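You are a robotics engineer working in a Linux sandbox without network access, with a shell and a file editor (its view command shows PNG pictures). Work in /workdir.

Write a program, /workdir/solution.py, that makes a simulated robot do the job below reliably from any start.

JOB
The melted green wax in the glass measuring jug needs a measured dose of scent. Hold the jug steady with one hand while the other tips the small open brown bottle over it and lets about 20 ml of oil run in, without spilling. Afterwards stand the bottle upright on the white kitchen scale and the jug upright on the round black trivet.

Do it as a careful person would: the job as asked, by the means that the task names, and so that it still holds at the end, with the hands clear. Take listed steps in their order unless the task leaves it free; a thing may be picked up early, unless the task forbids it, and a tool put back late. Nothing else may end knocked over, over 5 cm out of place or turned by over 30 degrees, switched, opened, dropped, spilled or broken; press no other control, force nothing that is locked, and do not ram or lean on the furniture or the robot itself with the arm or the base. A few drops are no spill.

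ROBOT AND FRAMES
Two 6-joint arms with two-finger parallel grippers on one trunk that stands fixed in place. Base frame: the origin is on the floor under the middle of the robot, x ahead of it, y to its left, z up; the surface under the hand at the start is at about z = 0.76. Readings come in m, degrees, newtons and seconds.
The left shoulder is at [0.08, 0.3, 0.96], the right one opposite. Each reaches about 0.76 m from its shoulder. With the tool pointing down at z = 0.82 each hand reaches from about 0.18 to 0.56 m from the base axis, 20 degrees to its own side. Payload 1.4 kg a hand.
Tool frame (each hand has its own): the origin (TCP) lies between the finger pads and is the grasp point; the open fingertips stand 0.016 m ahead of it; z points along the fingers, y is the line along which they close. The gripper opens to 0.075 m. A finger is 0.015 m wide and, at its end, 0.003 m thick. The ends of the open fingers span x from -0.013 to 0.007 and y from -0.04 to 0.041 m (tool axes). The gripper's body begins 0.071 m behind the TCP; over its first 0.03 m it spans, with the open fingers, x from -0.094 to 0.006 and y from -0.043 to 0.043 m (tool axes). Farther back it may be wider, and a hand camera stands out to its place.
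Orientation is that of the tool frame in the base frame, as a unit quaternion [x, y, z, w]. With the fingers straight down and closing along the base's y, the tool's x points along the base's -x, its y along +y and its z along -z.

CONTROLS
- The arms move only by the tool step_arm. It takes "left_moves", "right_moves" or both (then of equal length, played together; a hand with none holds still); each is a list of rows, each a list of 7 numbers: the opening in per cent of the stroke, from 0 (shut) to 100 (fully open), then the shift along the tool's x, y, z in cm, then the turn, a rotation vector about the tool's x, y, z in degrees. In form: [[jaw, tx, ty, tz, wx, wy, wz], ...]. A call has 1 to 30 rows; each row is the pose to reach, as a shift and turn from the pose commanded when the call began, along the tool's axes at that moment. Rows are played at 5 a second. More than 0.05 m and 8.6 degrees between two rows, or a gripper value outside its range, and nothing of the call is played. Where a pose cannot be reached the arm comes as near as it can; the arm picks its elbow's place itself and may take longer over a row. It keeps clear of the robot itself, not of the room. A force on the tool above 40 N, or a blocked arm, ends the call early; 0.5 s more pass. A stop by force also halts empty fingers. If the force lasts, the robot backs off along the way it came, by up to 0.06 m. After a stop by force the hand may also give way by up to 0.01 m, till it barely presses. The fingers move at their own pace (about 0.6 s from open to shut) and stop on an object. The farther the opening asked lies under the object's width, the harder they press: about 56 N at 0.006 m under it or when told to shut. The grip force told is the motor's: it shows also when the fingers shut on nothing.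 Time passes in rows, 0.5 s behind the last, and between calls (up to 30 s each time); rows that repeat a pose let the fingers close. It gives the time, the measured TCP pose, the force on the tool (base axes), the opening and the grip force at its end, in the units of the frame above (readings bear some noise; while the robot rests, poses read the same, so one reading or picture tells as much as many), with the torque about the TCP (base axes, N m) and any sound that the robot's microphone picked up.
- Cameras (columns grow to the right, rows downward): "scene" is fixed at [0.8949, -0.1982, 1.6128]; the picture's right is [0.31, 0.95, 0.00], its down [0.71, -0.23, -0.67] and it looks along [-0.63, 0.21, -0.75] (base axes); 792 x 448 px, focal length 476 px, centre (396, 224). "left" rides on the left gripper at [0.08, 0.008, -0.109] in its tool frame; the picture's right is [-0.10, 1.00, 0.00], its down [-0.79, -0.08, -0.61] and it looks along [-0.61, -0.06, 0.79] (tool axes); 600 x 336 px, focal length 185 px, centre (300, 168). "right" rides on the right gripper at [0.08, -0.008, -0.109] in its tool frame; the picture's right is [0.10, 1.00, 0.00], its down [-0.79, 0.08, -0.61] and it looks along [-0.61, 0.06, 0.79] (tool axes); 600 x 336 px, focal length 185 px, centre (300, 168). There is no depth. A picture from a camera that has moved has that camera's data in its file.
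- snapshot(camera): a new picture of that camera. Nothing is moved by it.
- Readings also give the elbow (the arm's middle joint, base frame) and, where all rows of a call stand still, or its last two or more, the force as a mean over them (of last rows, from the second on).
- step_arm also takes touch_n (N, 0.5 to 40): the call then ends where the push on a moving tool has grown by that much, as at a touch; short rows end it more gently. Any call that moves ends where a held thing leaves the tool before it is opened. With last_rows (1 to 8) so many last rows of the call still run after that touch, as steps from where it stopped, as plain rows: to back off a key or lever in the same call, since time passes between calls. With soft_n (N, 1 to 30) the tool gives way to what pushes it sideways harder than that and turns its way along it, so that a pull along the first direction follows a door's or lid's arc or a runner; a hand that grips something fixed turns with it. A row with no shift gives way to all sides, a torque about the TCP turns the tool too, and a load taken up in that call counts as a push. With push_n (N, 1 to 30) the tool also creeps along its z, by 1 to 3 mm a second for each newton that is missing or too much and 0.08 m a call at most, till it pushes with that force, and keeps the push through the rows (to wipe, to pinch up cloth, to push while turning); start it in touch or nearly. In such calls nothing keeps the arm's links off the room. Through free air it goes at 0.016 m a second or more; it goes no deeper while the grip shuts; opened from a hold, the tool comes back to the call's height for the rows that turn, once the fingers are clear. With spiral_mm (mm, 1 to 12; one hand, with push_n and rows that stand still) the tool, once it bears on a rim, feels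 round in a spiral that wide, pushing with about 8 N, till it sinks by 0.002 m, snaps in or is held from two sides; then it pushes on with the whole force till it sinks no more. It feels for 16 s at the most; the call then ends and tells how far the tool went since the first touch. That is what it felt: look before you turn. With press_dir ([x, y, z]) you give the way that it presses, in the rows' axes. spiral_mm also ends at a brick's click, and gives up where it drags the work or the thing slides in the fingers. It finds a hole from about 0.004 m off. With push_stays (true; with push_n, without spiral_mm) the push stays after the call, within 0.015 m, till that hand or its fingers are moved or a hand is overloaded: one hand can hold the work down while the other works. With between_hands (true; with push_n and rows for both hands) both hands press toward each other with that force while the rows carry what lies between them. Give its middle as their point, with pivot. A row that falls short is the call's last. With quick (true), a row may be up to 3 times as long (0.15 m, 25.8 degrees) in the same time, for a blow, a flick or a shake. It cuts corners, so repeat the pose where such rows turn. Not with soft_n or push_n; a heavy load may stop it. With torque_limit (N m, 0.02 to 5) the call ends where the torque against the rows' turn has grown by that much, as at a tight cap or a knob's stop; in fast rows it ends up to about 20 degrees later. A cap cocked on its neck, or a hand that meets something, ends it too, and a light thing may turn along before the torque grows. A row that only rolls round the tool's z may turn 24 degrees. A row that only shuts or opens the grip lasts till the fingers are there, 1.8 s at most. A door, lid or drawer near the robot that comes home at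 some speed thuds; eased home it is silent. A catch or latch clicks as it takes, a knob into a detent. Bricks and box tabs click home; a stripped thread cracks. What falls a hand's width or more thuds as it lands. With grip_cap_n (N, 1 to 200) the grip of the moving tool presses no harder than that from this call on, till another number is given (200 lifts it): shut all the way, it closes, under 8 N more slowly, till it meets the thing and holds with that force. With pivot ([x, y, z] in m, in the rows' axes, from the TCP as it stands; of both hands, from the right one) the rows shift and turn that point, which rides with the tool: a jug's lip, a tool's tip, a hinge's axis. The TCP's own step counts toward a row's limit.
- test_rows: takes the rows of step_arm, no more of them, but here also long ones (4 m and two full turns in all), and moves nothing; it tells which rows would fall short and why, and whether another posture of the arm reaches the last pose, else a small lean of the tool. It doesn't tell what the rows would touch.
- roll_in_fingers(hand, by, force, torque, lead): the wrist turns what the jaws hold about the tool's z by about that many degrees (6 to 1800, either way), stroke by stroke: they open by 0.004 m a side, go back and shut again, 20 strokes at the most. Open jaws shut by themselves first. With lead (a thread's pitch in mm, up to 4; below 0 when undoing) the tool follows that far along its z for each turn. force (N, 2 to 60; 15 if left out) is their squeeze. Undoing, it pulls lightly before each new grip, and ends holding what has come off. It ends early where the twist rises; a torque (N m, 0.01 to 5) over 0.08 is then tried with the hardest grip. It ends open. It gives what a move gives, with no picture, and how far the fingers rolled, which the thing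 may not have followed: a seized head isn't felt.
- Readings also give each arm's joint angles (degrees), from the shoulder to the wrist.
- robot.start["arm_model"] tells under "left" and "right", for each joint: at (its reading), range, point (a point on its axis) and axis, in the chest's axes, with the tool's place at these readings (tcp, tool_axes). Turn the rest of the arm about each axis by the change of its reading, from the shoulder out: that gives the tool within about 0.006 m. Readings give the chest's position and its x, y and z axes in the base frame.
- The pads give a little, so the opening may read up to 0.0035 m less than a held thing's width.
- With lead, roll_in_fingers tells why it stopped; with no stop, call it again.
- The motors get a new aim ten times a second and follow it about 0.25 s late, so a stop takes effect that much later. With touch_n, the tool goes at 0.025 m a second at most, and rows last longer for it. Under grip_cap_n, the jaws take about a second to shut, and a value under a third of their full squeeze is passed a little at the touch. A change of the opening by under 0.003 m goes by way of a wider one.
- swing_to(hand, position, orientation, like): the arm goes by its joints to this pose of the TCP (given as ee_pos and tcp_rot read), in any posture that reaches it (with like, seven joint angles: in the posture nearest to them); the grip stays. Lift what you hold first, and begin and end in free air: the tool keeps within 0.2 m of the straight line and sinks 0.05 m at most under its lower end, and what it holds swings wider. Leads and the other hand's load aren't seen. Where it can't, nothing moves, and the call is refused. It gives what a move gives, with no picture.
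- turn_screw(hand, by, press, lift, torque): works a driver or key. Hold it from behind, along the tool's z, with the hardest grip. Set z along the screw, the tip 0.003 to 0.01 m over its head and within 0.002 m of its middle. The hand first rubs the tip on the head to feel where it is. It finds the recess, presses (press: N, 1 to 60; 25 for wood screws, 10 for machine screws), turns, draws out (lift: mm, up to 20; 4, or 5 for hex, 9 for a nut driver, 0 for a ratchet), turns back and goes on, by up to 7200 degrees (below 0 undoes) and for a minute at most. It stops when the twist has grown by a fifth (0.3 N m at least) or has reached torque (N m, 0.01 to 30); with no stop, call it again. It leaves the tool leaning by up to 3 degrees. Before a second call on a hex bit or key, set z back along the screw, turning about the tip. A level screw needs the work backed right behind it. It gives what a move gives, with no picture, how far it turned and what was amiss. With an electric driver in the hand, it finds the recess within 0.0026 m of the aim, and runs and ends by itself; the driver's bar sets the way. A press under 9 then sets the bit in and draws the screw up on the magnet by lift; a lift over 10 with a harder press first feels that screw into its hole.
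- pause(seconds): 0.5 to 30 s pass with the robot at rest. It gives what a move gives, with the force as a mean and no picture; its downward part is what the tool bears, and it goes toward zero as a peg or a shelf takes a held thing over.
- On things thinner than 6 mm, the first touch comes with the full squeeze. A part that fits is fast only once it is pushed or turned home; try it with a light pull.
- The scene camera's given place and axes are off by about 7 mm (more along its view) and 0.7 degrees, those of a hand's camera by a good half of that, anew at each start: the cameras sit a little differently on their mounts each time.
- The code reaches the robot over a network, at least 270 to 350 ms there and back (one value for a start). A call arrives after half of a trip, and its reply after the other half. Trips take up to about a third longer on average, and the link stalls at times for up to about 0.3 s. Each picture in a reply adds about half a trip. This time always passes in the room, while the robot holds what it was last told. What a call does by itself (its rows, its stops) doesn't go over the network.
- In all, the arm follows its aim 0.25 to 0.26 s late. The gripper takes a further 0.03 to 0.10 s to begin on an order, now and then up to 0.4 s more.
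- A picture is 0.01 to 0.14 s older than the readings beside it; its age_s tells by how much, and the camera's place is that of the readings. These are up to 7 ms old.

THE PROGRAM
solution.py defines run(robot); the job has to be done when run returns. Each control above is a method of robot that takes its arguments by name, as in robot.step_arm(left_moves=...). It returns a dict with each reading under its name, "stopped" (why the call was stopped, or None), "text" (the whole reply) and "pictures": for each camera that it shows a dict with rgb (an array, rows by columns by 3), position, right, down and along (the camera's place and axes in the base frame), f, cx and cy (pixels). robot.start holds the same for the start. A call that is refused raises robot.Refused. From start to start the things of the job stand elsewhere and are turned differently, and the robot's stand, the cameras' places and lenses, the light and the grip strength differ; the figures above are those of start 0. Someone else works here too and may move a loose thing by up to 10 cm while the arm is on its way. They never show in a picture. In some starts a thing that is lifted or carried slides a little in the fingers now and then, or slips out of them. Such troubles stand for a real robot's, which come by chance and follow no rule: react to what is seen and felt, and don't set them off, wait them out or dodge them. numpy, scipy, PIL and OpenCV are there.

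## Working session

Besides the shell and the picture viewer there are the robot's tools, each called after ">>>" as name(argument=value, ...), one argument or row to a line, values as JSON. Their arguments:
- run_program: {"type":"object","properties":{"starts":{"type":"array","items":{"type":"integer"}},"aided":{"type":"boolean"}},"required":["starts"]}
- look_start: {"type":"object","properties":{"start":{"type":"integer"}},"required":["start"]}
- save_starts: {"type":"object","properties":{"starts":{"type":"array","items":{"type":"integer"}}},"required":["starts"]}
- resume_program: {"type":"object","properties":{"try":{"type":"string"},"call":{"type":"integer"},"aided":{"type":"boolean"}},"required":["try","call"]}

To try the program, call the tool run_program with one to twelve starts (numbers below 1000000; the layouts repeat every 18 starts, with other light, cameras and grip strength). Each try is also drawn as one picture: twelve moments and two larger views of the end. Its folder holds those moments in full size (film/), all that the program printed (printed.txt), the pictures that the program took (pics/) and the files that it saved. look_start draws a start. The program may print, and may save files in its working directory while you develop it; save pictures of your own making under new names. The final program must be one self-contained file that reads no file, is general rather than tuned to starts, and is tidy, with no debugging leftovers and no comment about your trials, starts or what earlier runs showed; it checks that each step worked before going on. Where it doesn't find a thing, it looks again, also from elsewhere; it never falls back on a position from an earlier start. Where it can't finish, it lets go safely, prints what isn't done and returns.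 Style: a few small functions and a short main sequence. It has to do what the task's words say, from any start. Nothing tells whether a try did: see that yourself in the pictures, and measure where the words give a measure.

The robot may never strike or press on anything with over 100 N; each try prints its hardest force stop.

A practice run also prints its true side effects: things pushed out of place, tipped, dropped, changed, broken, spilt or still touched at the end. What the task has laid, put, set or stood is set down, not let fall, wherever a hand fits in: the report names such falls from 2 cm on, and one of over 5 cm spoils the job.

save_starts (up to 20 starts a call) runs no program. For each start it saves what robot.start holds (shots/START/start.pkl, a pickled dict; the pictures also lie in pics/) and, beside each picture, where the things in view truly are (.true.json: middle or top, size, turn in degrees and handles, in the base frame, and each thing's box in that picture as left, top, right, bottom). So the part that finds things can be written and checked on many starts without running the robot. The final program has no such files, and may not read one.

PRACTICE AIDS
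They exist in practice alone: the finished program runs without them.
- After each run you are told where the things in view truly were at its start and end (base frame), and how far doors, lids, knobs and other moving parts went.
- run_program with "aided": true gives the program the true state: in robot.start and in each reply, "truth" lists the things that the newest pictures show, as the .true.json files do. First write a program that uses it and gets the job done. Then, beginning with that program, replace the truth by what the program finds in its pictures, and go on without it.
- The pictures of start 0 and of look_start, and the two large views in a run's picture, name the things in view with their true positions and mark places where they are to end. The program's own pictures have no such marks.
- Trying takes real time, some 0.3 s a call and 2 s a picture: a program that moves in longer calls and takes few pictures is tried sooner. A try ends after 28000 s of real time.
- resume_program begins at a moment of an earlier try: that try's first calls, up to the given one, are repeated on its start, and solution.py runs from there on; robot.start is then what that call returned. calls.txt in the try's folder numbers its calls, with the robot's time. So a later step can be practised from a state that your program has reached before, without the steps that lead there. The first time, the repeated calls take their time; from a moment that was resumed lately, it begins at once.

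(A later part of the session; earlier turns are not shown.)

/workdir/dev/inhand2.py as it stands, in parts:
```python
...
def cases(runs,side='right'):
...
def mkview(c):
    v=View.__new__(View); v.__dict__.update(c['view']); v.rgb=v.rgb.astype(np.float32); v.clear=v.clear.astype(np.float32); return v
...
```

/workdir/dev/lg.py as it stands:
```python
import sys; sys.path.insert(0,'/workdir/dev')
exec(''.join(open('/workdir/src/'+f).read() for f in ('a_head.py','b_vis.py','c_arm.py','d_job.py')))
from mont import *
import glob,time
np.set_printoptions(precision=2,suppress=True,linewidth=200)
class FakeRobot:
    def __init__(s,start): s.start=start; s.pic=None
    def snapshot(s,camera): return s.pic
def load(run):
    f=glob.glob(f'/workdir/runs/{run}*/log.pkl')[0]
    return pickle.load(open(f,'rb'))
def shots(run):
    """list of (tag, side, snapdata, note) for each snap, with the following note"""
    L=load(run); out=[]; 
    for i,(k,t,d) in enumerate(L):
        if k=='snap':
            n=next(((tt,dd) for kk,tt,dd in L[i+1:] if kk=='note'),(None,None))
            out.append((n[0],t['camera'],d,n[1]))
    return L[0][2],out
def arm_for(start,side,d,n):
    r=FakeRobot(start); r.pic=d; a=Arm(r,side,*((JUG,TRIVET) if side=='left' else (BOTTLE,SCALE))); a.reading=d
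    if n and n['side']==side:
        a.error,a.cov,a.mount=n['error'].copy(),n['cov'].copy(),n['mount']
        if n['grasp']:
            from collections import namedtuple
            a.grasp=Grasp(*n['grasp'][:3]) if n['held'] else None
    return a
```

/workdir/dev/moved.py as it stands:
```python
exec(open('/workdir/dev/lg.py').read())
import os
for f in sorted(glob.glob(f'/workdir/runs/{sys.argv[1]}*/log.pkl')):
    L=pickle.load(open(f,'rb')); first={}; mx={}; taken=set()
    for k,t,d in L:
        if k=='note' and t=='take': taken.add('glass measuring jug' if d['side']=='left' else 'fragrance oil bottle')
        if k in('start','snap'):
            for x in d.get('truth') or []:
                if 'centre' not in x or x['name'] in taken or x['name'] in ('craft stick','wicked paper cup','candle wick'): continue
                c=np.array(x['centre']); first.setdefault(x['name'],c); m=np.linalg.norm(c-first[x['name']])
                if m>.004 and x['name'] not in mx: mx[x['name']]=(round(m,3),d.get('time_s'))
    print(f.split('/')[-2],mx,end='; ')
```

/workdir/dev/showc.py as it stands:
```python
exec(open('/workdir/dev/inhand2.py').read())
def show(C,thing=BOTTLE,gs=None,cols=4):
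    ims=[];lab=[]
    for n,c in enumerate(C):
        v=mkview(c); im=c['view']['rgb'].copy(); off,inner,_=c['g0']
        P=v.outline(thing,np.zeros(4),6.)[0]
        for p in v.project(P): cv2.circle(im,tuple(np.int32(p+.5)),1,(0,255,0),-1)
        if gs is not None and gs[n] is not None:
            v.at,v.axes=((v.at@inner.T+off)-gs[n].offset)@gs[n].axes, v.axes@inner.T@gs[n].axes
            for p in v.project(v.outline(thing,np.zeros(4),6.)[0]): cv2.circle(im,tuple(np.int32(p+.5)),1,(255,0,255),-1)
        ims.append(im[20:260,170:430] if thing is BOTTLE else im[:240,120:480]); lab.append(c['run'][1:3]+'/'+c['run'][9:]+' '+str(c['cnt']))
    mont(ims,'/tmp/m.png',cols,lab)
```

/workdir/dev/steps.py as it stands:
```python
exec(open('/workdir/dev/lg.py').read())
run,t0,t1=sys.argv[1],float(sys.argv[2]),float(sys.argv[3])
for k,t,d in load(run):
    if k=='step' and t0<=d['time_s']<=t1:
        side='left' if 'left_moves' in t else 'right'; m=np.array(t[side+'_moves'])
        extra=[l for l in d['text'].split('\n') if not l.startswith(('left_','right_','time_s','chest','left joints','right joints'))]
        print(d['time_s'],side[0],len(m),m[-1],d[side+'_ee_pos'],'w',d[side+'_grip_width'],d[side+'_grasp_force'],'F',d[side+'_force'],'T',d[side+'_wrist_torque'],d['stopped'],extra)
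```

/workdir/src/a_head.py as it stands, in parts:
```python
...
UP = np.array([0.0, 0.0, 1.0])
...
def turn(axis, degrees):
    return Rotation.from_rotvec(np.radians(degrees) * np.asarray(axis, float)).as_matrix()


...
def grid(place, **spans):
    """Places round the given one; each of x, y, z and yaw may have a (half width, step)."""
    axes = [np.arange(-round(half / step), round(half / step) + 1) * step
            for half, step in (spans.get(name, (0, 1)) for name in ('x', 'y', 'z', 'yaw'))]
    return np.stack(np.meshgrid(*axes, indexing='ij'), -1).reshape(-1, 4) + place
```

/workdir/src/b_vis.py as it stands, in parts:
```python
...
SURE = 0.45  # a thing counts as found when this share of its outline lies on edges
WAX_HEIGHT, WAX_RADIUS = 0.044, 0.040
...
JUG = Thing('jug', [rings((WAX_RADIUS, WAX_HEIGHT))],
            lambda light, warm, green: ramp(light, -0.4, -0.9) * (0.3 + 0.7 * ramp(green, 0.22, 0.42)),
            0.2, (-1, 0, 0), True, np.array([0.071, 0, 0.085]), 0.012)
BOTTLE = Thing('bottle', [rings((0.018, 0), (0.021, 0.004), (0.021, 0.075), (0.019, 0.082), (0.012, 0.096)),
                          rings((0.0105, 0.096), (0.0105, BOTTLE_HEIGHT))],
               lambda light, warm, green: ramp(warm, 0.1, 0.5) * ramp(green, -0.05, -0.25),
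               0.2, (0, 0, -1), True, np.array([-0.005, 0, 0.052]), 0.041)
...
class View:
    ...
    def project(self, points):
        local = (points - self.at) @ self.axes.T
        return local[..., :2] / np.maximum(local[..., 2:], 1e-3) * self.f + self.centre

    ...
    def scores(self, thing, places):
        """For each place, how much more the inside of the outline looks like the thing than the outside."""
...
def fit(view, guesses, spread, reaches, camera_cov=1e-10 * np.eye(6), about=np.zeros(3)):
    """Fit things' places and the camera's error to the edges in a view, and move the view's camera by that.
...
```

>>> run_program(
  starts=[27,10,44,33,37,61],
  aided=true,
)

```text
start 27: the program ran to its end; ended at 393 s after 276 calls; force stops 0; side effects: none; picture: runs/019_start27/film.png
truly, at the start (base frame, m): glass measuring jug middle [0.473, 0.207, 0.809], turned -54.0 degrees; fragrance oil bottle middle [0.528, 0.076, 0.816], turned 5.0 degrees; kitchen scale pan top [0.498, -0.2, 0.778], turned -90.0 degrees; trivet top [0.384, 0.005, 0.778], turned 94.0 degrees; kitchen scale tare button middle [0.394, -0.255, 0.779], slid to -0.0 (shut 0.0, open 0.002); lid middle [0.43, -0.35, 0.768], turned -90.0 degrees; kitchen scale middle [0.48, -0.2, 0.769], turned -90.0 degrees; candle lighter middle [0.345, -0.57, 0.774], turned -90.0 degrees; lighter button middle [0.345, -0.543, 0.79], slid to -0.0 (shut 0.0, open 0.004); sponge middle [0.425, -0.58, 0.776]; trivet middle [0.384, 0.005, 0.769], turned 94.0 degrees; spoon rest middle [0.675, -0.37, 0.774], turned -6.0 degrees; craft stick middle [0.67, 0.535, 0.761], turned -92.0 degrees; silicone spatula middle [0.69, -0.525, 0.764], turned -90.0 degrees; craft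 stick middle [0.682, 0.524, 0.761], turned -91.0 degrees; candle wick middle [0.668, 0.034, 0.828]
truly, at the end (base frame, m): glass measuring jug middle [0.389, 0.022, 0.827], turned -105.0 degrees; fragrance oil bottle middle [0.49, -0.204, 0.834], turned -25.0 degrees; kitchen scale pan top [0.498, -0.2, 0.778], turned -90.0 degrees; kitchen scale tare button middle [0.394, -0.255, 0.779], slid to -0.0 (shut 0.0, open 0.002); kitchen scale middle [0.48, -0.2, 0.769], turned -90.0 degrees; trivet middle [0.384, 0.005, 0.769], turned 94.0 degrees; lid middle [0.43, -0.35, 0.768], turned -90.0 degrees; candle lighter middle [0.345, -0.57, 0.774], turned -90.0 degrees; lighter button middle [0.345, -0.543, 0.79], slid to -0.0 (shut 0.0, open 0.004); spoon rest middle [0.675, -0.37, 0.774], turned -6.0 degrees; candle wick middle [0.668, 0.034, 0.828]; sponge middle [0.425, -0.58, 0.776]; wicked paper cup middle [0.696, 0.042, 0.804], turned -50.0 degrees; wicked paper cup middle [0.767, -0.049, 0.804], turned -65.0 degrees
truly, parts that move: kitchen scale tare button slides from 0 (shut) to 2 (open) mm: -0 at the start, -0 to -0 on the way, -0 at the end; lighter button slides from 0 (shut) to 4 (open) mm: -0 at the start, -0 to -0 on the way, -0 at the end

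start 10: the program ran to its end; ended at 462 s after 331 calls; force stops 0; side effects: none; picture: runs/019_start10/film.png
truly, at the start (base frame, m): glass measuring jug middle [0.411, 0.253, 0.809], turned -142.0 degrees; fragrance oil bottle middle [0.468, 0.027, 0.816], turned 125.0 degrees; kitchen scale pan top [0.448, -0.25, 0.778], turned -90.0 degrees; trivet top [0.345, 0.02, 0.778], turned -90.0 degrees; kitchen scale tare button middle [0.344, -0.305, 0.779], slid to -0.0 (shut 0.0, open 0.002); kitchen scale middle [0.43, -0.25, 0.769], turned -90.0 degrees; lid middle [0.38, -0.4, 0.768], turned -90.0 degrees; spoon rest middle [0.625, -0.42, 0.774], turned -6.0 degrees; trivet middle [0.345, 0.02, 0.769], turned -90.0 degrees; candle lighter middle [0.295, -0.62, 0.774], turned -90.0 degrees; craft stick middle [0.632, 0.474, 0.761], turned -91.0 degrees; lighter button middle [0.295, -0.593, 0.79], slid to -0.0 (shut 0.0, open 0.004); craft stick middle [0.662, 0.469, 0.761], turned -88.0 degrees; craft stick middle [0.647, 0.491, 0.761], turned -90.0 degrees; sponge middle [0.375, -0.63, 0.776]; candle wick middle [0.618, -0.016, 0.828]
truly, at the end (base frame, m): glass measuring jug middle [0.357, 0.036, 0.827], turned -107.0 degrees; fragrance oil bottle middle [0.44, -0.252, 0.834], turned 82.0 degrees; kitchen scale pan top [0.448, -0.25, 0.778], turned -90.0 degrees; trivet top [0.345, 0.02, 0.778], turned -90.0 degrees; kitchen scale tare button middle [0.344, -0.305, 0.779], slid to -0.0 (shut 0.0, open 0.002); kitchen scale middle [0.43, -0.25, 0.769], turned -90.0 degrees; trivet middle [0.345, 0.02, 0.769], turned -90.0 degrees; lid middle [0.38, -0.4, 0.768], turned -90.0 degrees; candle lighter middle [0.295,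 -0.62, 0.774], turned -90.0 degrees; lighter button middle [0.295, -0.593, 0.79], slid to -0.0 (shut 0.0, open 0.004); spoon rest middle [0.625, -0.42, 0.774], turned -6.0 degrees; candle wick middle [0.618, -0.016, 0.828]; sponge middle [0.375, -0.63, 0.776]; wicked paper cup middle [0.646, -0.008, 0.804], turned -50.0 degrees; wicked paper cup middle [0.717, -0.099, 0.804], turned -65.0 degrees
truly, parts that move: kitchen scale tare button slides from 0 (shut) to 2 (open) mm: -0 at the start, -0 to -0 on the way, -0 at the end; lighter button slides from 0 (shut) to 4 (open) mm: -0 at the start, -0 to -0 on the way, -0 at the end
Trouble: the bottle slipped in the fingers

start 44: the program ran to its end; ended at 425 s after 297 calls; force stops 0; side effects: none; picture: runs/019_start44/film.png
truly, at the start (base frame, m): glass measuring jug middle [0.506, 0.228, 0.809], turned 5.0 degrees; fragrance oil bottle middle [0.565, -0.051, 0.816], turned -102.0 degrees; kitchen scale pan top [0.548, -0.25, 0.778], turned -90.0 degrees; trivet top [0.426, -0.002, 0.778], turned -14.0 degrees; kitchen scale tare button middle [0.444, -0.305, 0.779], slid to -0.0 (shut 0.0, open 0.002); lid middle [0.48, -0.4, 0.768], turned -90.0 degrees; kitchen scale middle [0.53, -0.25, 0.769], turned -90.0 degrees; candle lighter middle [0.395, -0.62, 0.774], turned -90.0 degrees; lighter button middle [0.395, -0.593, 0.79], slid to -0.0 (shut 0.0, open 0.004); trivet middle [0.426, -0.002, 0.769], turned -14.0 degrees; sponge middle [0.475, -0.63, 0.776]; spoon rest middle [0.725, -0.42, 0.774], turned -6.0 degrees; craft stick middle [0.72, 0.485, 0.761], turned -92.0 degrees; craft stick middle [0.732, 0.474, 0.761], turned -91.0 degrees; spoon middle [0.47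, 0.67, 0.769], turned 5.0 degrees; craft stick middle [0.747, 0.491, 0.761], turned -90.0 degrees
truly, at the end (base frame, m): glass measuring jug middle [0.429, 0.011, 0.827], turned -102.0 degrees; fragrance oil bottle middle [0.549, -0.253, 0.834], turned -129.0 degrees; kitchen scale pan top [0.548, -0.25, 0.778], turned -90.0 degrees; kitchen scale tare button middle [0.444, -0.305, 0.779], slid to -0.0 (shut 0.0, open 0.002); kitchen scale middle [0.53, -0.25, 0.769], turned -90.0 degrees; trivet middle [0.426, -0.002, 0.769], turned -14.0 degrees; lid middle [0.48, -0.4, 0.768], turned -90.0 degrees; candle lighter middle [0.395, -0.62, 0.774], turned -90.0 degrees; spoon rest middle [0.725, -0.42, 0.774], turned -6.0 degrees; candle wick middle [0.718, -0.016, 0.828]; sponge middle [0.475, -0.63, 0.776]; wicked paper cup middle [0.746, -0.008, 0.804], turned -50.0 degrees; wicked paper cup middle [0.817, -0.099, 0.804], turned -65.0 degrees
truly, parts that move: kitchen scale tare button slides from 0 (shut) to 2 (open) mm: -0 at the start, -0 to -0 on the way, -0 at the end; lighter button slides from 0 (shut) to 4 (open) mm: -0 at the start, -0 to -0 on the way, -0 at the end

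start 33: the program ran to its end; ended at 413 s after 302 calls; force stops 0; side effects: none; picture: runs/019_start33/film.png
truly, at the start (base frame, m): glass measuring jug middle [0.483, 0.333, 0.809], turned -132.0 degrees; fragrance oil bottle middle [0.531, -0.067, 0.816], turned 122.0 degrees; kitchen scale pan top [0.498, -0.2, 0.778], turned -90.0 degrees; trivet top [0.383, 0.05, 0.778], turned -177.0 degrees; kitchen scale tare button middle [0.394, -0.255, 0.779], slid to -0.0 (shut 0.0, open 0.002); lid middle [0.43, -0.35, 0.768], turned -90.0 degrees; kitchen scale middle [0.48, -0.2, 0.769], turned -90.0 degrees; spoon middle [0.42, 0.72, 0.769], turned 5.0 degrees; candle lighter middle [0.345, -0.57, 0.774], turned -90.0 degrees; lighter button middle [0.345, -0.543, 0.79], slid to -0.0 (shut 0.0, open 0.004); sponge middle [0.425, -0.58, 0.776]; spoon rest middle [0.675, -0.37, 0.774], turned -6.0 degrees; trivet middle [0.383, 0.05, 0.769], turned -177.0 degrees; silicone spatula middle [0.69, -0.525, 0.764], turned -90.0 degrees; craft stick middle [0.67, 0.535, 0.761], turned -92.0 degrees; craft stick middle [0.682, 0.524, 0.761], turned -91.0 degrees
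truly, at the end (base frame, m): glass measuring jug middle [0.399, 0.052, 0.827], turned -99.0 degrees; fragrance oil bottle middle [0.498, -0.198, 0.834], turned 110.0 degrees; kitchen scale pan top [0.498, -0.2, 0.778], turned -90.0 degrees; trivet top [0.383, 0.05, 0.778], turned -177.0 degrees; kitchen scale tare button middle [0.394, -0.255, 0.779], slid to -0.0 (shut 0.0, open 0.002); kitchen scale middle [0.48, -0.2, 0.769], turned -90.0 degrees; trivet middle [0.383, 0.05, 0.769], turned -177.0 degrees; lid middle [0.43, -0.35, 0.768], turned -90.0 degrees; candle lighter middle [0.345, -0.57, 0.774], turned -90.0 degrees; lighter button middle [0.345, -0.543, 0.79], slid to -0.0 (shut 0.0, open 0.004); candle wick middle [0.668, 0.034, 0.828]; spoon rest middle [0.675, -0.37, 0.774], turned -6.0 degrees; sponge middle [0.425, -0.58, 0.776]; wicked paper cup middle [0.696, 0.042, 0.804], turned -50.0 degrees; candle wick middle [0.748, 0.106, 0.836]; wicked paper cup middle [0.767, -0.049, 0.804], turned -65.0 degrees
truly, parts that move: kitchen scale tare button slides from 0 (shut) to 2 (open) mm: -0 at the start, -0 to -0 on the way, -0 at the end; lighter button slides from 0 (shut) to 4 (open) mm: -0 at the start, -0 to -0 on the way, -0 at the end

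start 37: the program ran to its end; ended at 364 s after 266 calls; force stops 0; side effects: none; picture: runs/019_start37/film.png
truly, at the start (base frame, m): glass measuring jug middle [0.413, 0.156, 0.809], turned -84.0 degrees; fragrance oil bottle middle [0.462, -0.169, 0.816], turned 118.0 degrees; kitchen scale pan top [0.548, -0.3, 0.778], turned -90.0 degrees; trivet top [0.445, -0.03, 0.778], turned -90.0 degrees; kitchen scale tare button middle [0.444, -0.355, 0.779], slid to -0.0 (shut 0.0, open 0.002); kitchen scale middle [0.53, -0.3, 0.769], turned -90.0 degrees; lid middle [0.48, -0.45, 0.768], turned -90.0 degrees; trivet middle [0.445, -0.03, 0.769], turned -90.0 degrees; candle lighter middle [0.395, -0.67, 0.774], turned -90.0 degrees; lighter button middle [0.395, -0.643, 0.79], slid to -0.0 (shut 0.0, open 0.004); spoon middle [0.47, 0.62, 0.769], turned 5.0 degrees; craft stick middle [0.72, 0.435, 0.761], turned -92.0 degrees; craft stick middle [0.732, 0.424, 0.761], turned -91.0 degrees; craft stick middle [0.747, 0.441, 0.761], turned -90.0 degrees; candle wick middle [0.718, -0.066, 0.828]; spoon rest middle [0.725, -0.47, 0.774], turned -6.0 degrees
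truly, at the end (base frame, m): glass measuring jug middle [0.456, -0.016, 0.827], turned -104.0 degrees; fragrance oil bottle middle [0.548, -0.299, 0.834], turned 102.0 degrees; kitchen scale pan top [0.548, -0.3, 0.778], turned -90.0 degrees; trivet top [0.445, -0.03, 0.778], turned -90.0 degrees; kitchen scale tare button middle [0.444, -0.355, 0.779], slid to -0.0 (shut 0.0, open 0.002); trivet middle [0.445, -0.03, 0.769], turned -90.0 degrees; kitchen scale middle [0.53, -0.3, 0.769], turned -90.0 degrees; lid middle [0.48, -0.45, 0.768], turned -90.0 degrees; candle wick middle [0.718, -0.066, 0.828]; wicked paper cup middle [0.746, -0.058, 0.804], turned -50.0 degrees; candle lighter middle [0.395, -0.67, 0.774], turned -90.0 degrees; lighter button middle [0.395, -0.643, 0.79], slid to -0.0 (shut 0.0, open 0.004); spoon rest middle [0.725, -0.47, 0.774], turned -6.0 degrees; candle wick middle [0.798, 0.006, 0.836]; wicked paper cup middle [0.787, 0.034, 0.804], turned -10.0 degrees; sponge middle [0.475, -0.68, 0.776]
truly, parts that move: kitchen scale tare button slides from 0 (shut) to 2 (open) mm: -0 at the start, -0 to -0 on the way, -0 at the end; lighter button slides from 0 (shut) to 4 (open) mm: -0 at the start, -0 to -0 on the way, -0 at the end

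start 61: the program ran to its end; ended at 483 s after 343 calls; force stops 0; side effects: none; picture: runs/019_start61/film.png
truly, at the start (base frame, m): glass measuring jug middle [0.467, 0.265, 0.809], turned -64.0 degrees; fragrance oil bottle middle [0.452, -0.173, 0.816], turned -77.0 degrees; kitchen scale pan top [0.498, -0.3, 0.778], turned -90.0 degrees; trivet top [0.427, 0.007, 0.778], turned 155.0 degrees; kitchen scale tare button middle [0.394, -0.355, 0.779], slid to -0.0 (shut 0.0, open 0.002); kitchen scale middle [0.48, -0.3, 0.769], turned -90.0 degrees; lid middle [0.43, -0.45, 0.768], turned -90.0 degrees; trivet middle [0.427, 0.007, 0.769], turned 155.0 degrees; craft stick middle [0.67, 0.435, 0.761], turned -92.0 degrees; craft stick middle [0.682, 0.424, 0.761], turned -91.0 degrees; spoon middle [0.42, 0.62, 0.769], turned 5.0 degrees; candle lighter middle [0.345, -0.67, 0.774], turned -90.0 degrees; craft stick middle [0.697, 0.441, 0.761], turned -90.0 degrees; craft stick middle [0.712, 0.419, 0.761], turned -88.0 degrees; spoon rest middle [0.675, -0.47, 0.774], turned -6.0 degrees; candle wick middle [0.668, -0.066, 0.828]
truly, at the end (base frame, m): glass measuring jug middle [0.435, 0.022, 0.827], turned -101.0 degrees; fragrance oil bottle middle [0.496, -0.298, 0.834], turned -105.0 degrees; kitchen scale pan top [0.498, -0.3, 0.778], turned -90.0 degrees; trivet top [0.427, 0.007, 0.778], turned 155.0 degrees; kitchen scale tare button middle [0.394, -0.355, 0.779], slid to -0.0 (shut 0.0, open 0.002); kitchen scale middle [0.48, -0.3, 0.769], turned -90.0 degrees; trivet middle [0.427, 0.007, 0.769], turned 155.0 degrees; lid middle [0.43, -0.45, 0.768], turned -90.0 degrees; candle lighter middle [0.345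, -0.67, 0.774], turned -90.0 degrees; candle wick middle [0.668, -0.066, 0.828]; lighter button middle [0.345, -0.643, 0.79], slid to -0.0 (shut 0.0, open 0.004); spoon rest middle [0.675, -0.47, 0.774], turned -6.0 degrees; wicked paper cup middle [0.696, -0.058, 0.804], turned -50.0 degrees; sponge middle [0.425, -0.68, 0.776]; wicked paper cup middle [0.767, -0.149, 0.804], turned -65.0 degrees
truly, parts that move: kitchen scale tare button slides from 0 (shut) to 2 (open) mm: -0 at the start, -0 to -0 on the way, -0 at the end; lighter button slides from 0 (shut) to 4 (open) mm: -0 at the start, -0 to -0 on the way, -0 at the end
Trouble: the bottle slipped in the fingers
```

```bash
cd /workdir; python dev/sumry.py 019 | cut -c1-330; python dev/moved.py 019; echo; for r in 019_start10 019_start61; do grep -B3 -A1 '!!' runs/$r/notes.txt | cut -c1-150; done; grep -h "r take " runs/019*/notes.txt | cut -c1-100
```

```text
019_start10 brim ['80.81'] end 86.1 lag 1.7 pitch l46/83 r53/61 r53/65 r55/51 r55/57 | w ['41.3', '40.6'] | rel r:F-0.8,z-1,t1 l:F2.6,z2,t2 r:F1.0,z15,t2 l:F-0.9,z20,t2 | moved [] | t 461.5 the bottle slipped in the fingers
019_start27 brim ['81.44'] end 86.83 lag 2.1 pitch l46/83 r55/50 | w ['41.4'] | rel l:F-2.3,z3,t4 r:F1.6,z15,t3 l:F-1.3,z19,t1 | moved [] | t 392.2 
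019_start33 brim ['80.11'] end 85.39 lag 0.7 pitch l42/84 l46/84 r55/54 | w ['41.0'] | rel l:F0.3,z3,t2 r:F1.1,z16,t1 l:F5.2,z28,t1 | moved [] | t 412.7 
019_start37 brim ['80.81'] end 85.91 lag 1.1 pitch l46/84 r55/53 | w ['40.6'] | rel r:F1.8,z19,t1 l:F0.0,z20,t2 | moved [] | t 363.6 
019_start44 brim ['82.07'] end 87.08 lag 2.2 pitch l46/83 r55/53 r57/56 | w ['41.1'] | rel l:F-4.3,z3,t4 r:F2.6,z20,t5 l:F0.4,z23,t2 | moved [] | t 423.9 
019_start61 brim ['82.30'] end 88.77 lag 2.8 pitch l46/82 r55/52 r55/53 r56/57 r56/61 | w ['40.9', '40.5'] | rel r:F-0.2,z19,t3 r:F0.9,z19,t3 l:F-0.9,z23,t3 | moved [] | t 482.1 the bottle slipped in the fingers
019_start10 {}; 019_start27 {}; 019_start33 {}; 019_start37 {}; 019_start44 {}; 019_start61 {}; 
 34.7 #9 r grip/hold_o  w41.3 tilt 0.3 pitch 55 grip 51 | bottle z34 off [5. 6. 1.] t0
 40.1 #11 r grip/hold_o  w41.3 tilt 0.1 pitch 55 grip 51 | bottle z33 off [6. 5. 0.] t0
 45.5 #13 r grip/hold_o  w41.3 tilt 0.3 pitch 55 grip 51 | bottle z32 off [ 6.  4. -0.] t0
   !! the bottle slipped in the fingers in hold_over_stand/check_grip
 51.5 #16 r release      w39.5 Fz -0.8 | bottle z-1 off [ 6.  4. -2.] t1
 23.4 #5 r take_bottle  w74.9  | bottle z0 off [5. 3. 1.] t0
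 26.6 #5 r take         w40.9 F54 tcp [-6.  0. 52.] | bottle z-0 off [5. 2. 0.] t0
 31.5 #7 r grip/hold_o  w40.2 tilt 2.3 pitch 55 grip 52 | bottle z19 off [ 6.  2. 18.] t1
   !! the bottle slipped in the fingers in hold_over_stand/check_grip
 49.5 #10 r release      w40.2 Fz -0.2 | bottle z19 off [7. 0. 0.] t3
 25.4 #5 r take         w41.3 F54 tcp [-5.  0. 51.] | bottle z0 off [4. 7. 1.] t0
 87.1 #21 r take         w40.6 F54 tcp [-4.  0. 57.] | bottle z-0 off [5. 6. 0.] t0
 26.7 #5 r take         w41.4 F53 tcp [-4.  0. 50.] | bottle z0 off [4. 5. 1.] t0
 25.6 #5 r take         w41.0 F55 tcp [-4.  0. 54.] | bottle z-0 off [7. 3. 0.] t0
 25.6 #5 r take         w40.6 F57 tcp [-5.  0. 53.] | bottle z-0 off [1. 1. 0.] t0
 26.0 #5 r take         w41.1 F53 tcp [-3.  0. 53.] | bottle z0 off [-2.  6.  1.] t0
 26.6 #5 r take         w40.9 F54 tcp [-6.  0. 52.] | bottle z-0 off [5. 2. 0.] t0
 85.5 #15 r take         w40.5 F54 tcp [-4.  0. 53.] | bottle z18 off [4. 2. 0.] t0
```

View /tmp/m.png

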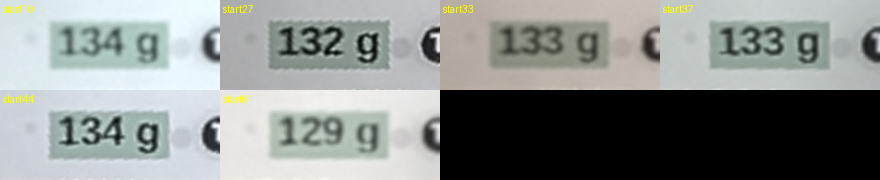

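```bash
cd /workdir; sed -i "s/^G={.*/G=eval(sys.argv[1])/" dev/onset.py; python dev/onset.py "{'019_start61':23,'019_start10':18,'019_start27':20,'019_start33':19,'019_start37':19,'019_start44':18}"; grep " r " runs/019_start61/notes.txt | sed -n '8,12p;19,34p' | cut -c1-150; tail -7 runs/019_start33/notes.txt | cut -c1-150;  python dev/steps.py 019_start10 45 54 | cut -c1-200
```

```text
019_start61 23 lag 2.7 78.9:0 79.3:0 79.6:397 80.6:100 81.3:150 82.4:122 83.6:0 84.7:39 85.2:8 85.4:14 86.0:19 | creep 0.02
019_start10 18 lag 1.6 78.0:0 78.6:0 79.2:492 80.2:70 81.1:78 82.0:39 83.2:19 83.8:52 84.5:58 | creep 0.00
019_start27 20 lag 2.2 77.3:0 78.6:0 79.3:425 80.5:46 82.0:259 83.4:112 84.3:387 84.7:710 | creep -0.01
019_start33 19 lag 0.8 78.2:0 78.6:0 79.3:356 80.4:30 81.4:23 82.4:609 83.3:1295 84.0:1785 84.3:65 84.6:3 | creep -0.01
019_start37 19 lag 1.2 78.3:0 79.0:2 79.7:312 80.6:16 82.0:861 83.1:598 83.8:12 84.7:42 | creep 0.01
019_start44 18 lag 2.2 78.4:0 78.9:0 79.8:335 80.8:42 81.9:58 82.9:123 84.0:37 84.9:1004 | creep -0.00
 49.5 #10 r release      w40.2 Fz -0.2 | bottle z19 off [7. 0. 0.] t3
 64.8 #11 r survey       w75.0  | bottle z18 off [2. 1. 1.] t0 | trivet z0 off [1. 1. 0.] t0 | scale z0 off [2. 0. 0.] t0
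 72.8 #12 r take_bottle  w75.0  | bottle z18 off [ 6. -1.  1.] t0
 76.2 #13 r take_bottle  w75.0  | bottle z18 off [6. 1. 1.] t0
 79.3 #14 r take_bottle  w75.0  | bottle z18 off [4. 1. 1.] t0
106.2 #23 r grip/hold_o  w40.5 tilt 0.8 pitch 55 grip 53 | bottle z37 off [ 4. -0.  1.] t1
215.8 #65 r grip/dose    w40.4 tilt 0.9 pitch 55 grip 53 | bottle z38 off [5. 1. 0.] t1
229.2 #66 r grip/dose    w40.4 tilt 0.4 pitch 55 grip 53 | bottle z159 off [2. 4. 1.] t0
235.1 #67 r dose         w40.4  | trivet z0 off [3. 1. 0.] t0
237.2 #68 r grip/dose    w40.4 tilt 43.4 pitch 55 grip 53 | bottle z134 off [ 31. -26.  17.] t42
241.5 #69 r dose         w40.3  | trivet z0 off [ 4. -2.  0.] t0
245.2 #70 r grip/dose    w40.3 tilt 72.7 pitch 56 grip 57 btilt 72.71 (70.0) ml 0.0 | bottle z160 off [ 43. -36.  39.] t70
364.5 #103 r grip/hold_o  w40.1 tilt 1.5 pitch 56 grip 57 | bottle z124 off [3. 3. 0.] t4
370.7 #105 r grip/hold_o  w40.1 tilt 0.6 pitch 56 grip 57 | bottle z93 off [ 4.  3. -0.] t3
376.9 #107 r grip/hold_o  w40.1 tilt 0.3 pitch 56 grip 57 | bottle z62 off [ 5.  3. -0.] t3
383.3 #109 r grip/hold_o  w40.1 tilt 1.2 pitch 56 grip 57 | bottle z39 off [ 7.  3. -1.] t4
389.6 #111 r grip/hold_o  w40.1 tilt 1.0 pitch 56 grip 61 | bottle z21 off [5. 1. 1.] t2
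394.4 #113 r grip/hold_o  w40.1 tilt 0.2 pitch 56 grip 61 | bottle z32 off [5. 2. 0.] t3
400.7 #115 r grip/hold_o  w40.1 tilt 0.4 pitch 56 grip 61 | bottle z32 off [5. 1. 1.] t3
406.9 #117 r grip/hold_o  w40.1 tilt 0.6 pitch 56 grip 61 | bottle z31 off [ 5.  0. -0.] t2
413.1 #119 r grip/hold_o  w40.1 tilt 0.3 pitch 56 grip 61 | bottle z34 off [ 6. -0.  0.] t3
358.5 #111 r release      w40.7 Fz 1.1 | bottle z16 off [ 6.  1. -3.] t1
370.3 #112 r put_on_stand w74.8  | bottle z18 off [3. 0. 1.] t0 | scale z0 off [4. 0. 0.] t0
370.3 #114 l put_on_stand w11.9  | trivet z0 off [-8. -4.  0.] t0
377.2 #116 l grip/hold_o  w11.9 tilt 0.3 pitch 42 grip 84 | jug z36 off [-13.  -3.   8.] t5 az-3
395.7 #118 l release      w11.9 Fz 5.2 | jug z28 off [-14.  -9.   9.] t1 az-3
408.7 #119 l put_on_stand w74.6  | trivet z0 off [-12.  -2.   0.] t0
412.7 #120 l put_on_stand w74.6  | jug z18 off [-7. -5.  0.] t0 az-4 | trivet z0 off [-10.  -1.   0.] t0
45.5 r 1 [0. 0. 0. 0. 0. 0. 0.] [0.4549, -0.0386, 0.8331] w 0.0413 53.9 F [3.7, 1.9, -2.5] T [-0.08, 0.02, 0.01] None []
50.4 r 6 [ 0.    0.99 -2.35 -1.42  2.64 -0.41  1.77] [0.456, -0.0649, 0.8364] w 0.0395 53.7 F [2.4, 2.3, 0.0] T [0.01, 0.06, 0.05] None []
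51.5 r 1 [0. 0. 0. 0. 0. 0. 0.] [0.456, -0.065, 0.8364] w 0.0395 53.0 F [2.9, 1.9, -0.8] T [-0.02, 0.03, 0.04] None []
```

```bash
cd /workdir; python dev/slip69.py 019_start61 7 9 && cp /tmp/m.png /tmp/a.png; python dev/slip69.py 019_start10 13 15; python -c "
import cv2,numpy as np
a=cv2.imread('/tmp/a.png');b=cv2.imread('/tmp/m.png');cv2.imwrite('/tmp/m.png',np.hstack([a[:,:680],b[:,:680]]))"
```

```text
7 w40.2 true tilt 1.0 assumed 2.3 after 2.3 guess [ -4.   0. -16.] pitch 55 grip [-5.72  0.   52.15]
9 w40.2 true tilt 3.0 assumed 0.2 after 0.3 guess [  0.   0. -18.] pitch 55 grip [-5.17  0.   69.67]
13 w41.3 true tilt 0.0 assumed 0.3 after 0.3 guess [ 8.  0. -4.] pitch 55 grip [-4.62  0.   51.13]
15 w39.5 true tilt 1.0 assumed 1.6 after 1.3 guess [  0.   0. -38.] pitch 58 grip [-4.57  0.   88.34]
```

View /tmp/m.png

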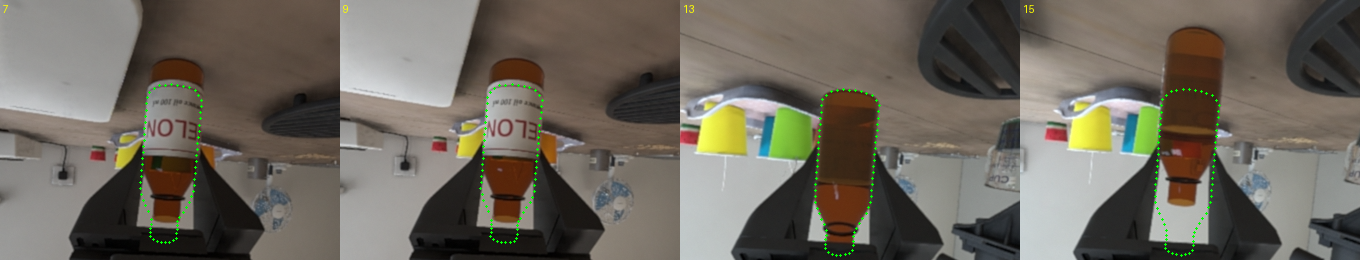

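```bash
cd /workdir; cat > dev/inhand5.py <<'E'
exec(open('/workdir/dev/showc.py').read())
from multiprocessing import Pool
def two(c):
    view=mkview(c); offset,inner,_=c['g0']
    places = grid([0, 0, -0.02, 0], x=(0.024, 0.004), z=(0.04, 0.002))
    guess, pads = places[view.scores(BOTTLE, places).argmax()] * [0, 0, 1, 0], -offset @ inner
    fixed, free = np.diag([1, 1, 0.5, 10, 10, 1]) ** 2 / 1e6, np.diag([8, 2, 8, 20, 200, 1]) ** 2 / 1e6
    _, (unmoved,), _, _ = fit(copy(view), [(BOTTLE, np.zeros(4))], np.zeros(4), (2, 2), fixed, pads)
    _, (moved,), e, _ = fit(view, [(BOTTLE, guess)], np.zeros(4), (7, 5, 3, 2, 2), free, pads)
    return 1000*(guess[0]-e[0]),1000*(guess[2]-e[2]),-np.degrees(e[4]),moved,unmoved
if __name__=='__main__':
    C=[c for c in cases(['019_start61','019_start10']) if (c['run'],c['take'])!=('019_start10',2) or c['cnt']<40 or c['tilt']>20]
    with Pool() as P: M=P.map(two,C)
    for c,m in zip(C,M): print(c['run'][-2:],c['cnt'],'t%.0f'%c['tilt'],'true %.0f,%.0f,%+.0f'%(c['dev'][0],c['dev'][2],c['true']-c['tilt']),'est %.0f,%.0f,%+.0f (%.2f/%.2f)'%m,end=' | ')
E
OMP_NUM_THREADS=1 python dev/inhand5.py
```

```text
10 7 t3 true -8,-1,+0 est 0,-0,+1 (0.90/0.87) | 10 9 t0 true -8,-1,-0 est 0,0,+2 (0.89/0.88) | 10 11 t0 true -8,-0,-0 est 1,-1,-4 (0.80/0.75) | 10 13 t0 true -7,0,-0 est 2,-2,-4 (0.84/0.74) | 10 15 t2 true -10,-35,-1 est -0,-37,+3 (0.81/0.51) | 10 23 t2 true -8,0,+0 est 1,1,-0 (0.88/0.87) | 10 25 t1 true -7,-0,-0 est 1,0,+1 (0.91/0.90) | 10 27 t0 true -7,0,+1 est 1,0,+1 (0.91/0.90) | 10 29 t1 true -8,0,+0 est 0,0,+1 (0.86/0.84) | 10 31 t0 true -7,0,+1 est 1,1,+1 (0.83/0.83) | 10 33 t1 true -6,-0,+0 est 1,1,+1 (0.92/0.92) | 10 35 t0 true -6,1,+1 est 1,0,+1 (0.95/0.94) | 10 37 t0 true -7,1,+1 est 1,1,+1 (0.95/0.94) | 10 39 t0 true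 -6,1,+1 est 1,0,+1 (0.96/0.93) | 10 86 t44 true -7,0,-1 est 1,-2,-3 (0.88/0.77) | 10 88 t72 true -6,0,-2 est -0,-2,-1 (0.83/0.83) | 61 7 t2 true -8,-18,-1 est -0,-20,-4 (0.60/0.48) | 61 9 t0 true -9,-18,+3 est -1,-18,+0 (0.64/0.43) | 61 17 t2 true -4,-1,-0 est 2,0,+2 (0.74/0.72) | 61 19 t1 true -5,-1,+0 est 3,-0,+4 (0.73/0.68) | 61 21 t1 true -4,-1,-1 est 4,-0,+3 (0.75/0.70) | 61 23 t1 true -4,-1,+0 est 3,0,+3 (0.72/0.61) | 61 65 t1 true -4,-0,+0 est 4,-0,+3 (0.72/0.63) | 61 66 t0 true -4,-1,-0 est 2,-0,-1 (0.64/0.63) | 61 68 t43 true -2,-0,-1 est 3,-1,+1 (0.57/0.42) | 61 70 t72 true -3,-1,-2 est 1,-4,+1 (0.52/0.13) | 61 103 t2 true -2,-4,+2 est 0,-2,+1 (0.56/0.57) | 61 105 t1 true -3,-3,+2 est 1,-3,+0 (0.61/0.52) | 61 107 t1 true -4,-3,+2 est 0,-2,+2 (0.61/0.49) | 61 109 t2 true -5,-3,+2 est 0,-3,+1 (0.61/0.47) | 61 111 t1 true -5,-8,+1 est 0,-7,+1 (0.70/0.20) | 61 113 t1 true -6,-8,+2 est 1,-8,+1 (0.68/0.18) | 61 115 t1 true -5,-8,+2 est 1,-8,+0 (0.68/0.17) | 61 117 t1 true -5,-7,+1 est 1,-8,+1 (0.73/0.23) | 61 119 t1 true -6,-8,+2 est 2,-8,+1 (0.72/0.23) | 61 121 t1 true -6,-8,+2 est 2,-8,+1 (0.69/0.17) | 
```

```bash
cd /workdir; grep " l " runs/019_start33/notes.txt | sed -n '11,200p' | awk 'NR<22 || NR%5==0' | cut -c1-135
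```

```text
114.6 #30 l take_handle  w75.1  | jug z0 off [-11.   0.   0.] t0 az-3
117.3 #31 l take_handle  w75.1  | jug z0 off [-12.   1.   0.] t0 az-3
120.3 #31 l take         w11.9 F55 tcp [69.  0. 84.] | jug z0 off [-12.   1.   0.] t0 az-3
120.3 #32 l WATCH        w11.9 offset [-22.   2.] moved 0 | trivet z0 off [-16.   6.   0.] t0
123.8 #33 l grip/hold_o  w11.9 tilt 0.4 pitch 46 grip 84 | jug z1 off [-12.   1.   1.] t0 az-2
127.8 #35 l grip/hold_o  w11.9 tilt 2.3 pitch 46 grip 84 | jug z3 off [-13.   2.   1.] t2 az-3
131.8 #37 l grip/hold_o  w11.9 tilt 1.9 pitch 46 grip 84 | jug z8 off [-12.   2.   1.] t2 az-2
135.8 #39 l grip/hold_o  w11.9 tilt 1.4 pitch 46 grip 84 | jug z11 off [-12.   2.   2.] t2 az-3
140.2 #41 l grip/hold_o  w11.9 tilt 0.4 pitch 46 grip 84 | jug z16 off [-10.  -1.   2.] t1 az-2
144.5 #43 l grip/hold_o  w11.9 tilt 0.5 pitch 46 grip 84 | jug z19 off [-10.  -1.   2.] t1 az-3
149.0 #45 l grip/hold_o  w11.9 tilt 0.4 pitch 46 grip 84 | jug z17 off [-10.  -1.   2.] t1 az-3
153.6 #47 l grip/hold_o  w11.9 tilt 0.4 pitch 46 grip 84 | jug z18 off [-11.  -0.   2.] t1 az-2
157.9 #49 l grip/hold_o  w11.9 tilt 0.5 pitch 46 grip 84 | jug z17 off [-11.   0.   3.] t1 az-2
161.9 #51 l grip/hold_o  w11.9 tilt 0.3 pitch 46 grip 84 | jug z30 off [-11.   0.   2.] t1 az-2
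166.4 #53 l grip/hold_o  w11.9 tilt 0.8 pitch 46 grip 84 | jug z37 off [-11.  -0.   2.] t2 az-3
171.1 #55 l grip/hold_o  w11.9 tilt 0.4 pitch 46 grip 84 | jug z37 off [-11.  -0.   2.] t1 az-2
175.8 #57 l grip/hold_o  w11.9 tilt 0.8 pitch 46 grip 84 | jug z38 off [-11.   0.   2.] t1 az-3
180.7 #59 l grip/hold_o  w11.9 tilt 4.5 pitch 42 grip 84 | jug z41 off [-13.  -7.   8.] t1 az-2
185.3 #61 l grip/hold_o  w11.9 tilt 2.6 pitch 46 grip 84 | jug z30 off [-12.   2.   3.] t4 az-2
216.6 #69 l grip/let_ru  w11.9 tilt 2.6 pitch 46 grip 84 btilt 71.75 (71.0) ml 0.0 | jug z31 off [-12.   2.   3.] t4 az-2
219.6 #70 l grip/let_ru  w11.9 tilt 2.6 pitch 46 grip 84 btilt 72.36 (72.0) ml 0.0 | jug z31 off [-12.   2.   3.] t4 az-2
231.5 #74 l grip/let_ru  w11.9 tilt 2.7 pitch 46 grip 84 btilt 74.15 (73.0) ml 0.0 | jug z31 off [-11.   2.   3.] t4 az-2
246.7 #79 l grip/let_ru  w11.9 tilt 2.7 pitch 46 grip 84 btilt 76.70 (76.0) ml 0.0 | jug z31 off [-11.   2.   3.] t4 az-2
261.7 #84 l grip/let_ru  w11.9 tilt 2.7 pitch 46 grip 84 btilt 78.96 (78.0) ml 0.0 | jug z31 off [-11.   2.   3.] t5 az-2
276.8 #89 l grip/let_ru  w11.9 tilt 2.8 pitch 46 grip 84 btilt 83.35 (83.0) ml 8.4 | jug z31 off [-11.   2.   2.] t5 az-2
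370.3 #114 l put_on_stand w11.9  | trivet z0 off [-8. -4.  0.] t0
```

```bash
cd /workdir; cat > dev/jugcases.py <<'E'
exec(open('/workdir/dev/showc.py').read())
from multiprocessing import Pool
def est(c):
    view=mkview(c); offset,inner,_=c['g0']
    places = grid([0, 0, -0.02, 0], x=(0.024, 0.004), z=(0.04, 0.002))
    guess = places[view.scores(JUG, places).argmax()]
    (slide,), (share,), _, _ = fit(view, [(JUG, guess)], [0.006, 0.003, 0.006, 0], (7, 5, 3, 2, 2))
    foot, seen, angles = offset @ inner, view.project(slide[:3] + WAX_HEIGHT * UP), np.arange(-45, 5, 0.5)
    swung = view.project(np.array([turn([0, 1, 0], angle) @ (foot + WAX_HEIGHT * UP) - foot for angle in angles]))
    return angles[np.linalg.norm(swung - seen, axis=1).argmin()],share,*(1000*slide[:3])
if __name__=='__main__':
    C=cases(['017','018','019'],'left'); C=[c for i,c in enumerate(C) if i==0 or i%3==0 or abs(c['true']-C[i-1]['true'])>1.5]
    with Pool() as P: M=np.array(P.map(est,C))
    import itertools
    for k,g in itertools.groupby(zip(C,M),lambda x:(x[0]['run'],x[0]['take'])):
        g=list(g)
        if max(abs(m[0]) for c,m in g)>=3: print(k[0][1:3],k[0][9:],' '.join('%+.0f/%d,%.0f'%(m[0],c['true'],c['tilt'])+('?' if m[1]<SURE else '') for c,m in g))
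    print(len(C),np.percentile(M[:,1],[1,5,50]))
E
OMP_NUM_THREADS=1 python dev/jugcases.py
```

```text
17 2 +0/0,0 +0/3,3 -1/3,1 -2/3,1 -4/3,0 -5/1,4 -6/2,4 -6/2,4 -6/2,4 -6/2,4 -6/2,4 -6/3,3 -6/3,3 -6/3,3 -5/3,4 -4/3,4 -6/5,4
17 44 -7/0,2 -8/4,4 -9/7,6 -10/7,7 -9/7,6 -10/7,7 -9/7,7 -10/6,7 -10/6,7 -10/6,7 -10/6,7 -10/6,7 -9/6,7 -8/6,7
17 6 +0/0,0 +2/3,3 +1/2,2 -4/4,1 -5/2,3 -5/1,3 -5/3,4 -6/1,4 -5/2,3 -8/6,3 -10/3,6 -10/3,7 -11/3,7 -11/3,7 -11/3,7 -11/3,7 -11/3,7 -10/3,7 -9/4,7 -10/4,7 -10/4,7
18 10 +2/3,3 +0/1,1 +0/1,1 +1/1,1 +0/1,1 +0/1,1 +0/1,1 +0/1,1 +0/1,1 +0/1,1 +0/1,1 +0/1,1 +2/1,1 +2/1,1 +3/1,1
18 12 +1/2,2 +1/2,2 +0/1,0 +2/1,0 +1/1,0 +1/1,1 +1/1,1 +1/1,1 +1/1,1 +1/1,1 +1/1,0 +1/1,0 +2/1,0 +2/1,0 +3/2,0 +3/2,1
18 27 +1/3,2 +0/0,0 +0/1,0 -11/13,1 -16/5,9 -21/13,12
18 7 +0/0,1 +2/3,3 +0/1,1 +0/1,1 +0/1,1 +0/2,0 +2/5,4 +2/4,2 +1/4,2 +1/4,2 +1/4,2 +1/4,2 +0/4,2 +0/4,2 +2/4,2 +4/4,2 +1/3,1
19 33 +0/0,0 +1/2,2 +1/2,1 +0/1,0 +0/1,0 +1/1,1 +2/4,3 +2/4,3 +2/4,3 +2/4,3 +2/4,3 +2/5,3 +2/5,3 +2/5,3 +4/5,3 +4/5,3
19 44 -24/4,4?
310 [0.73 0.84 0.97]
```

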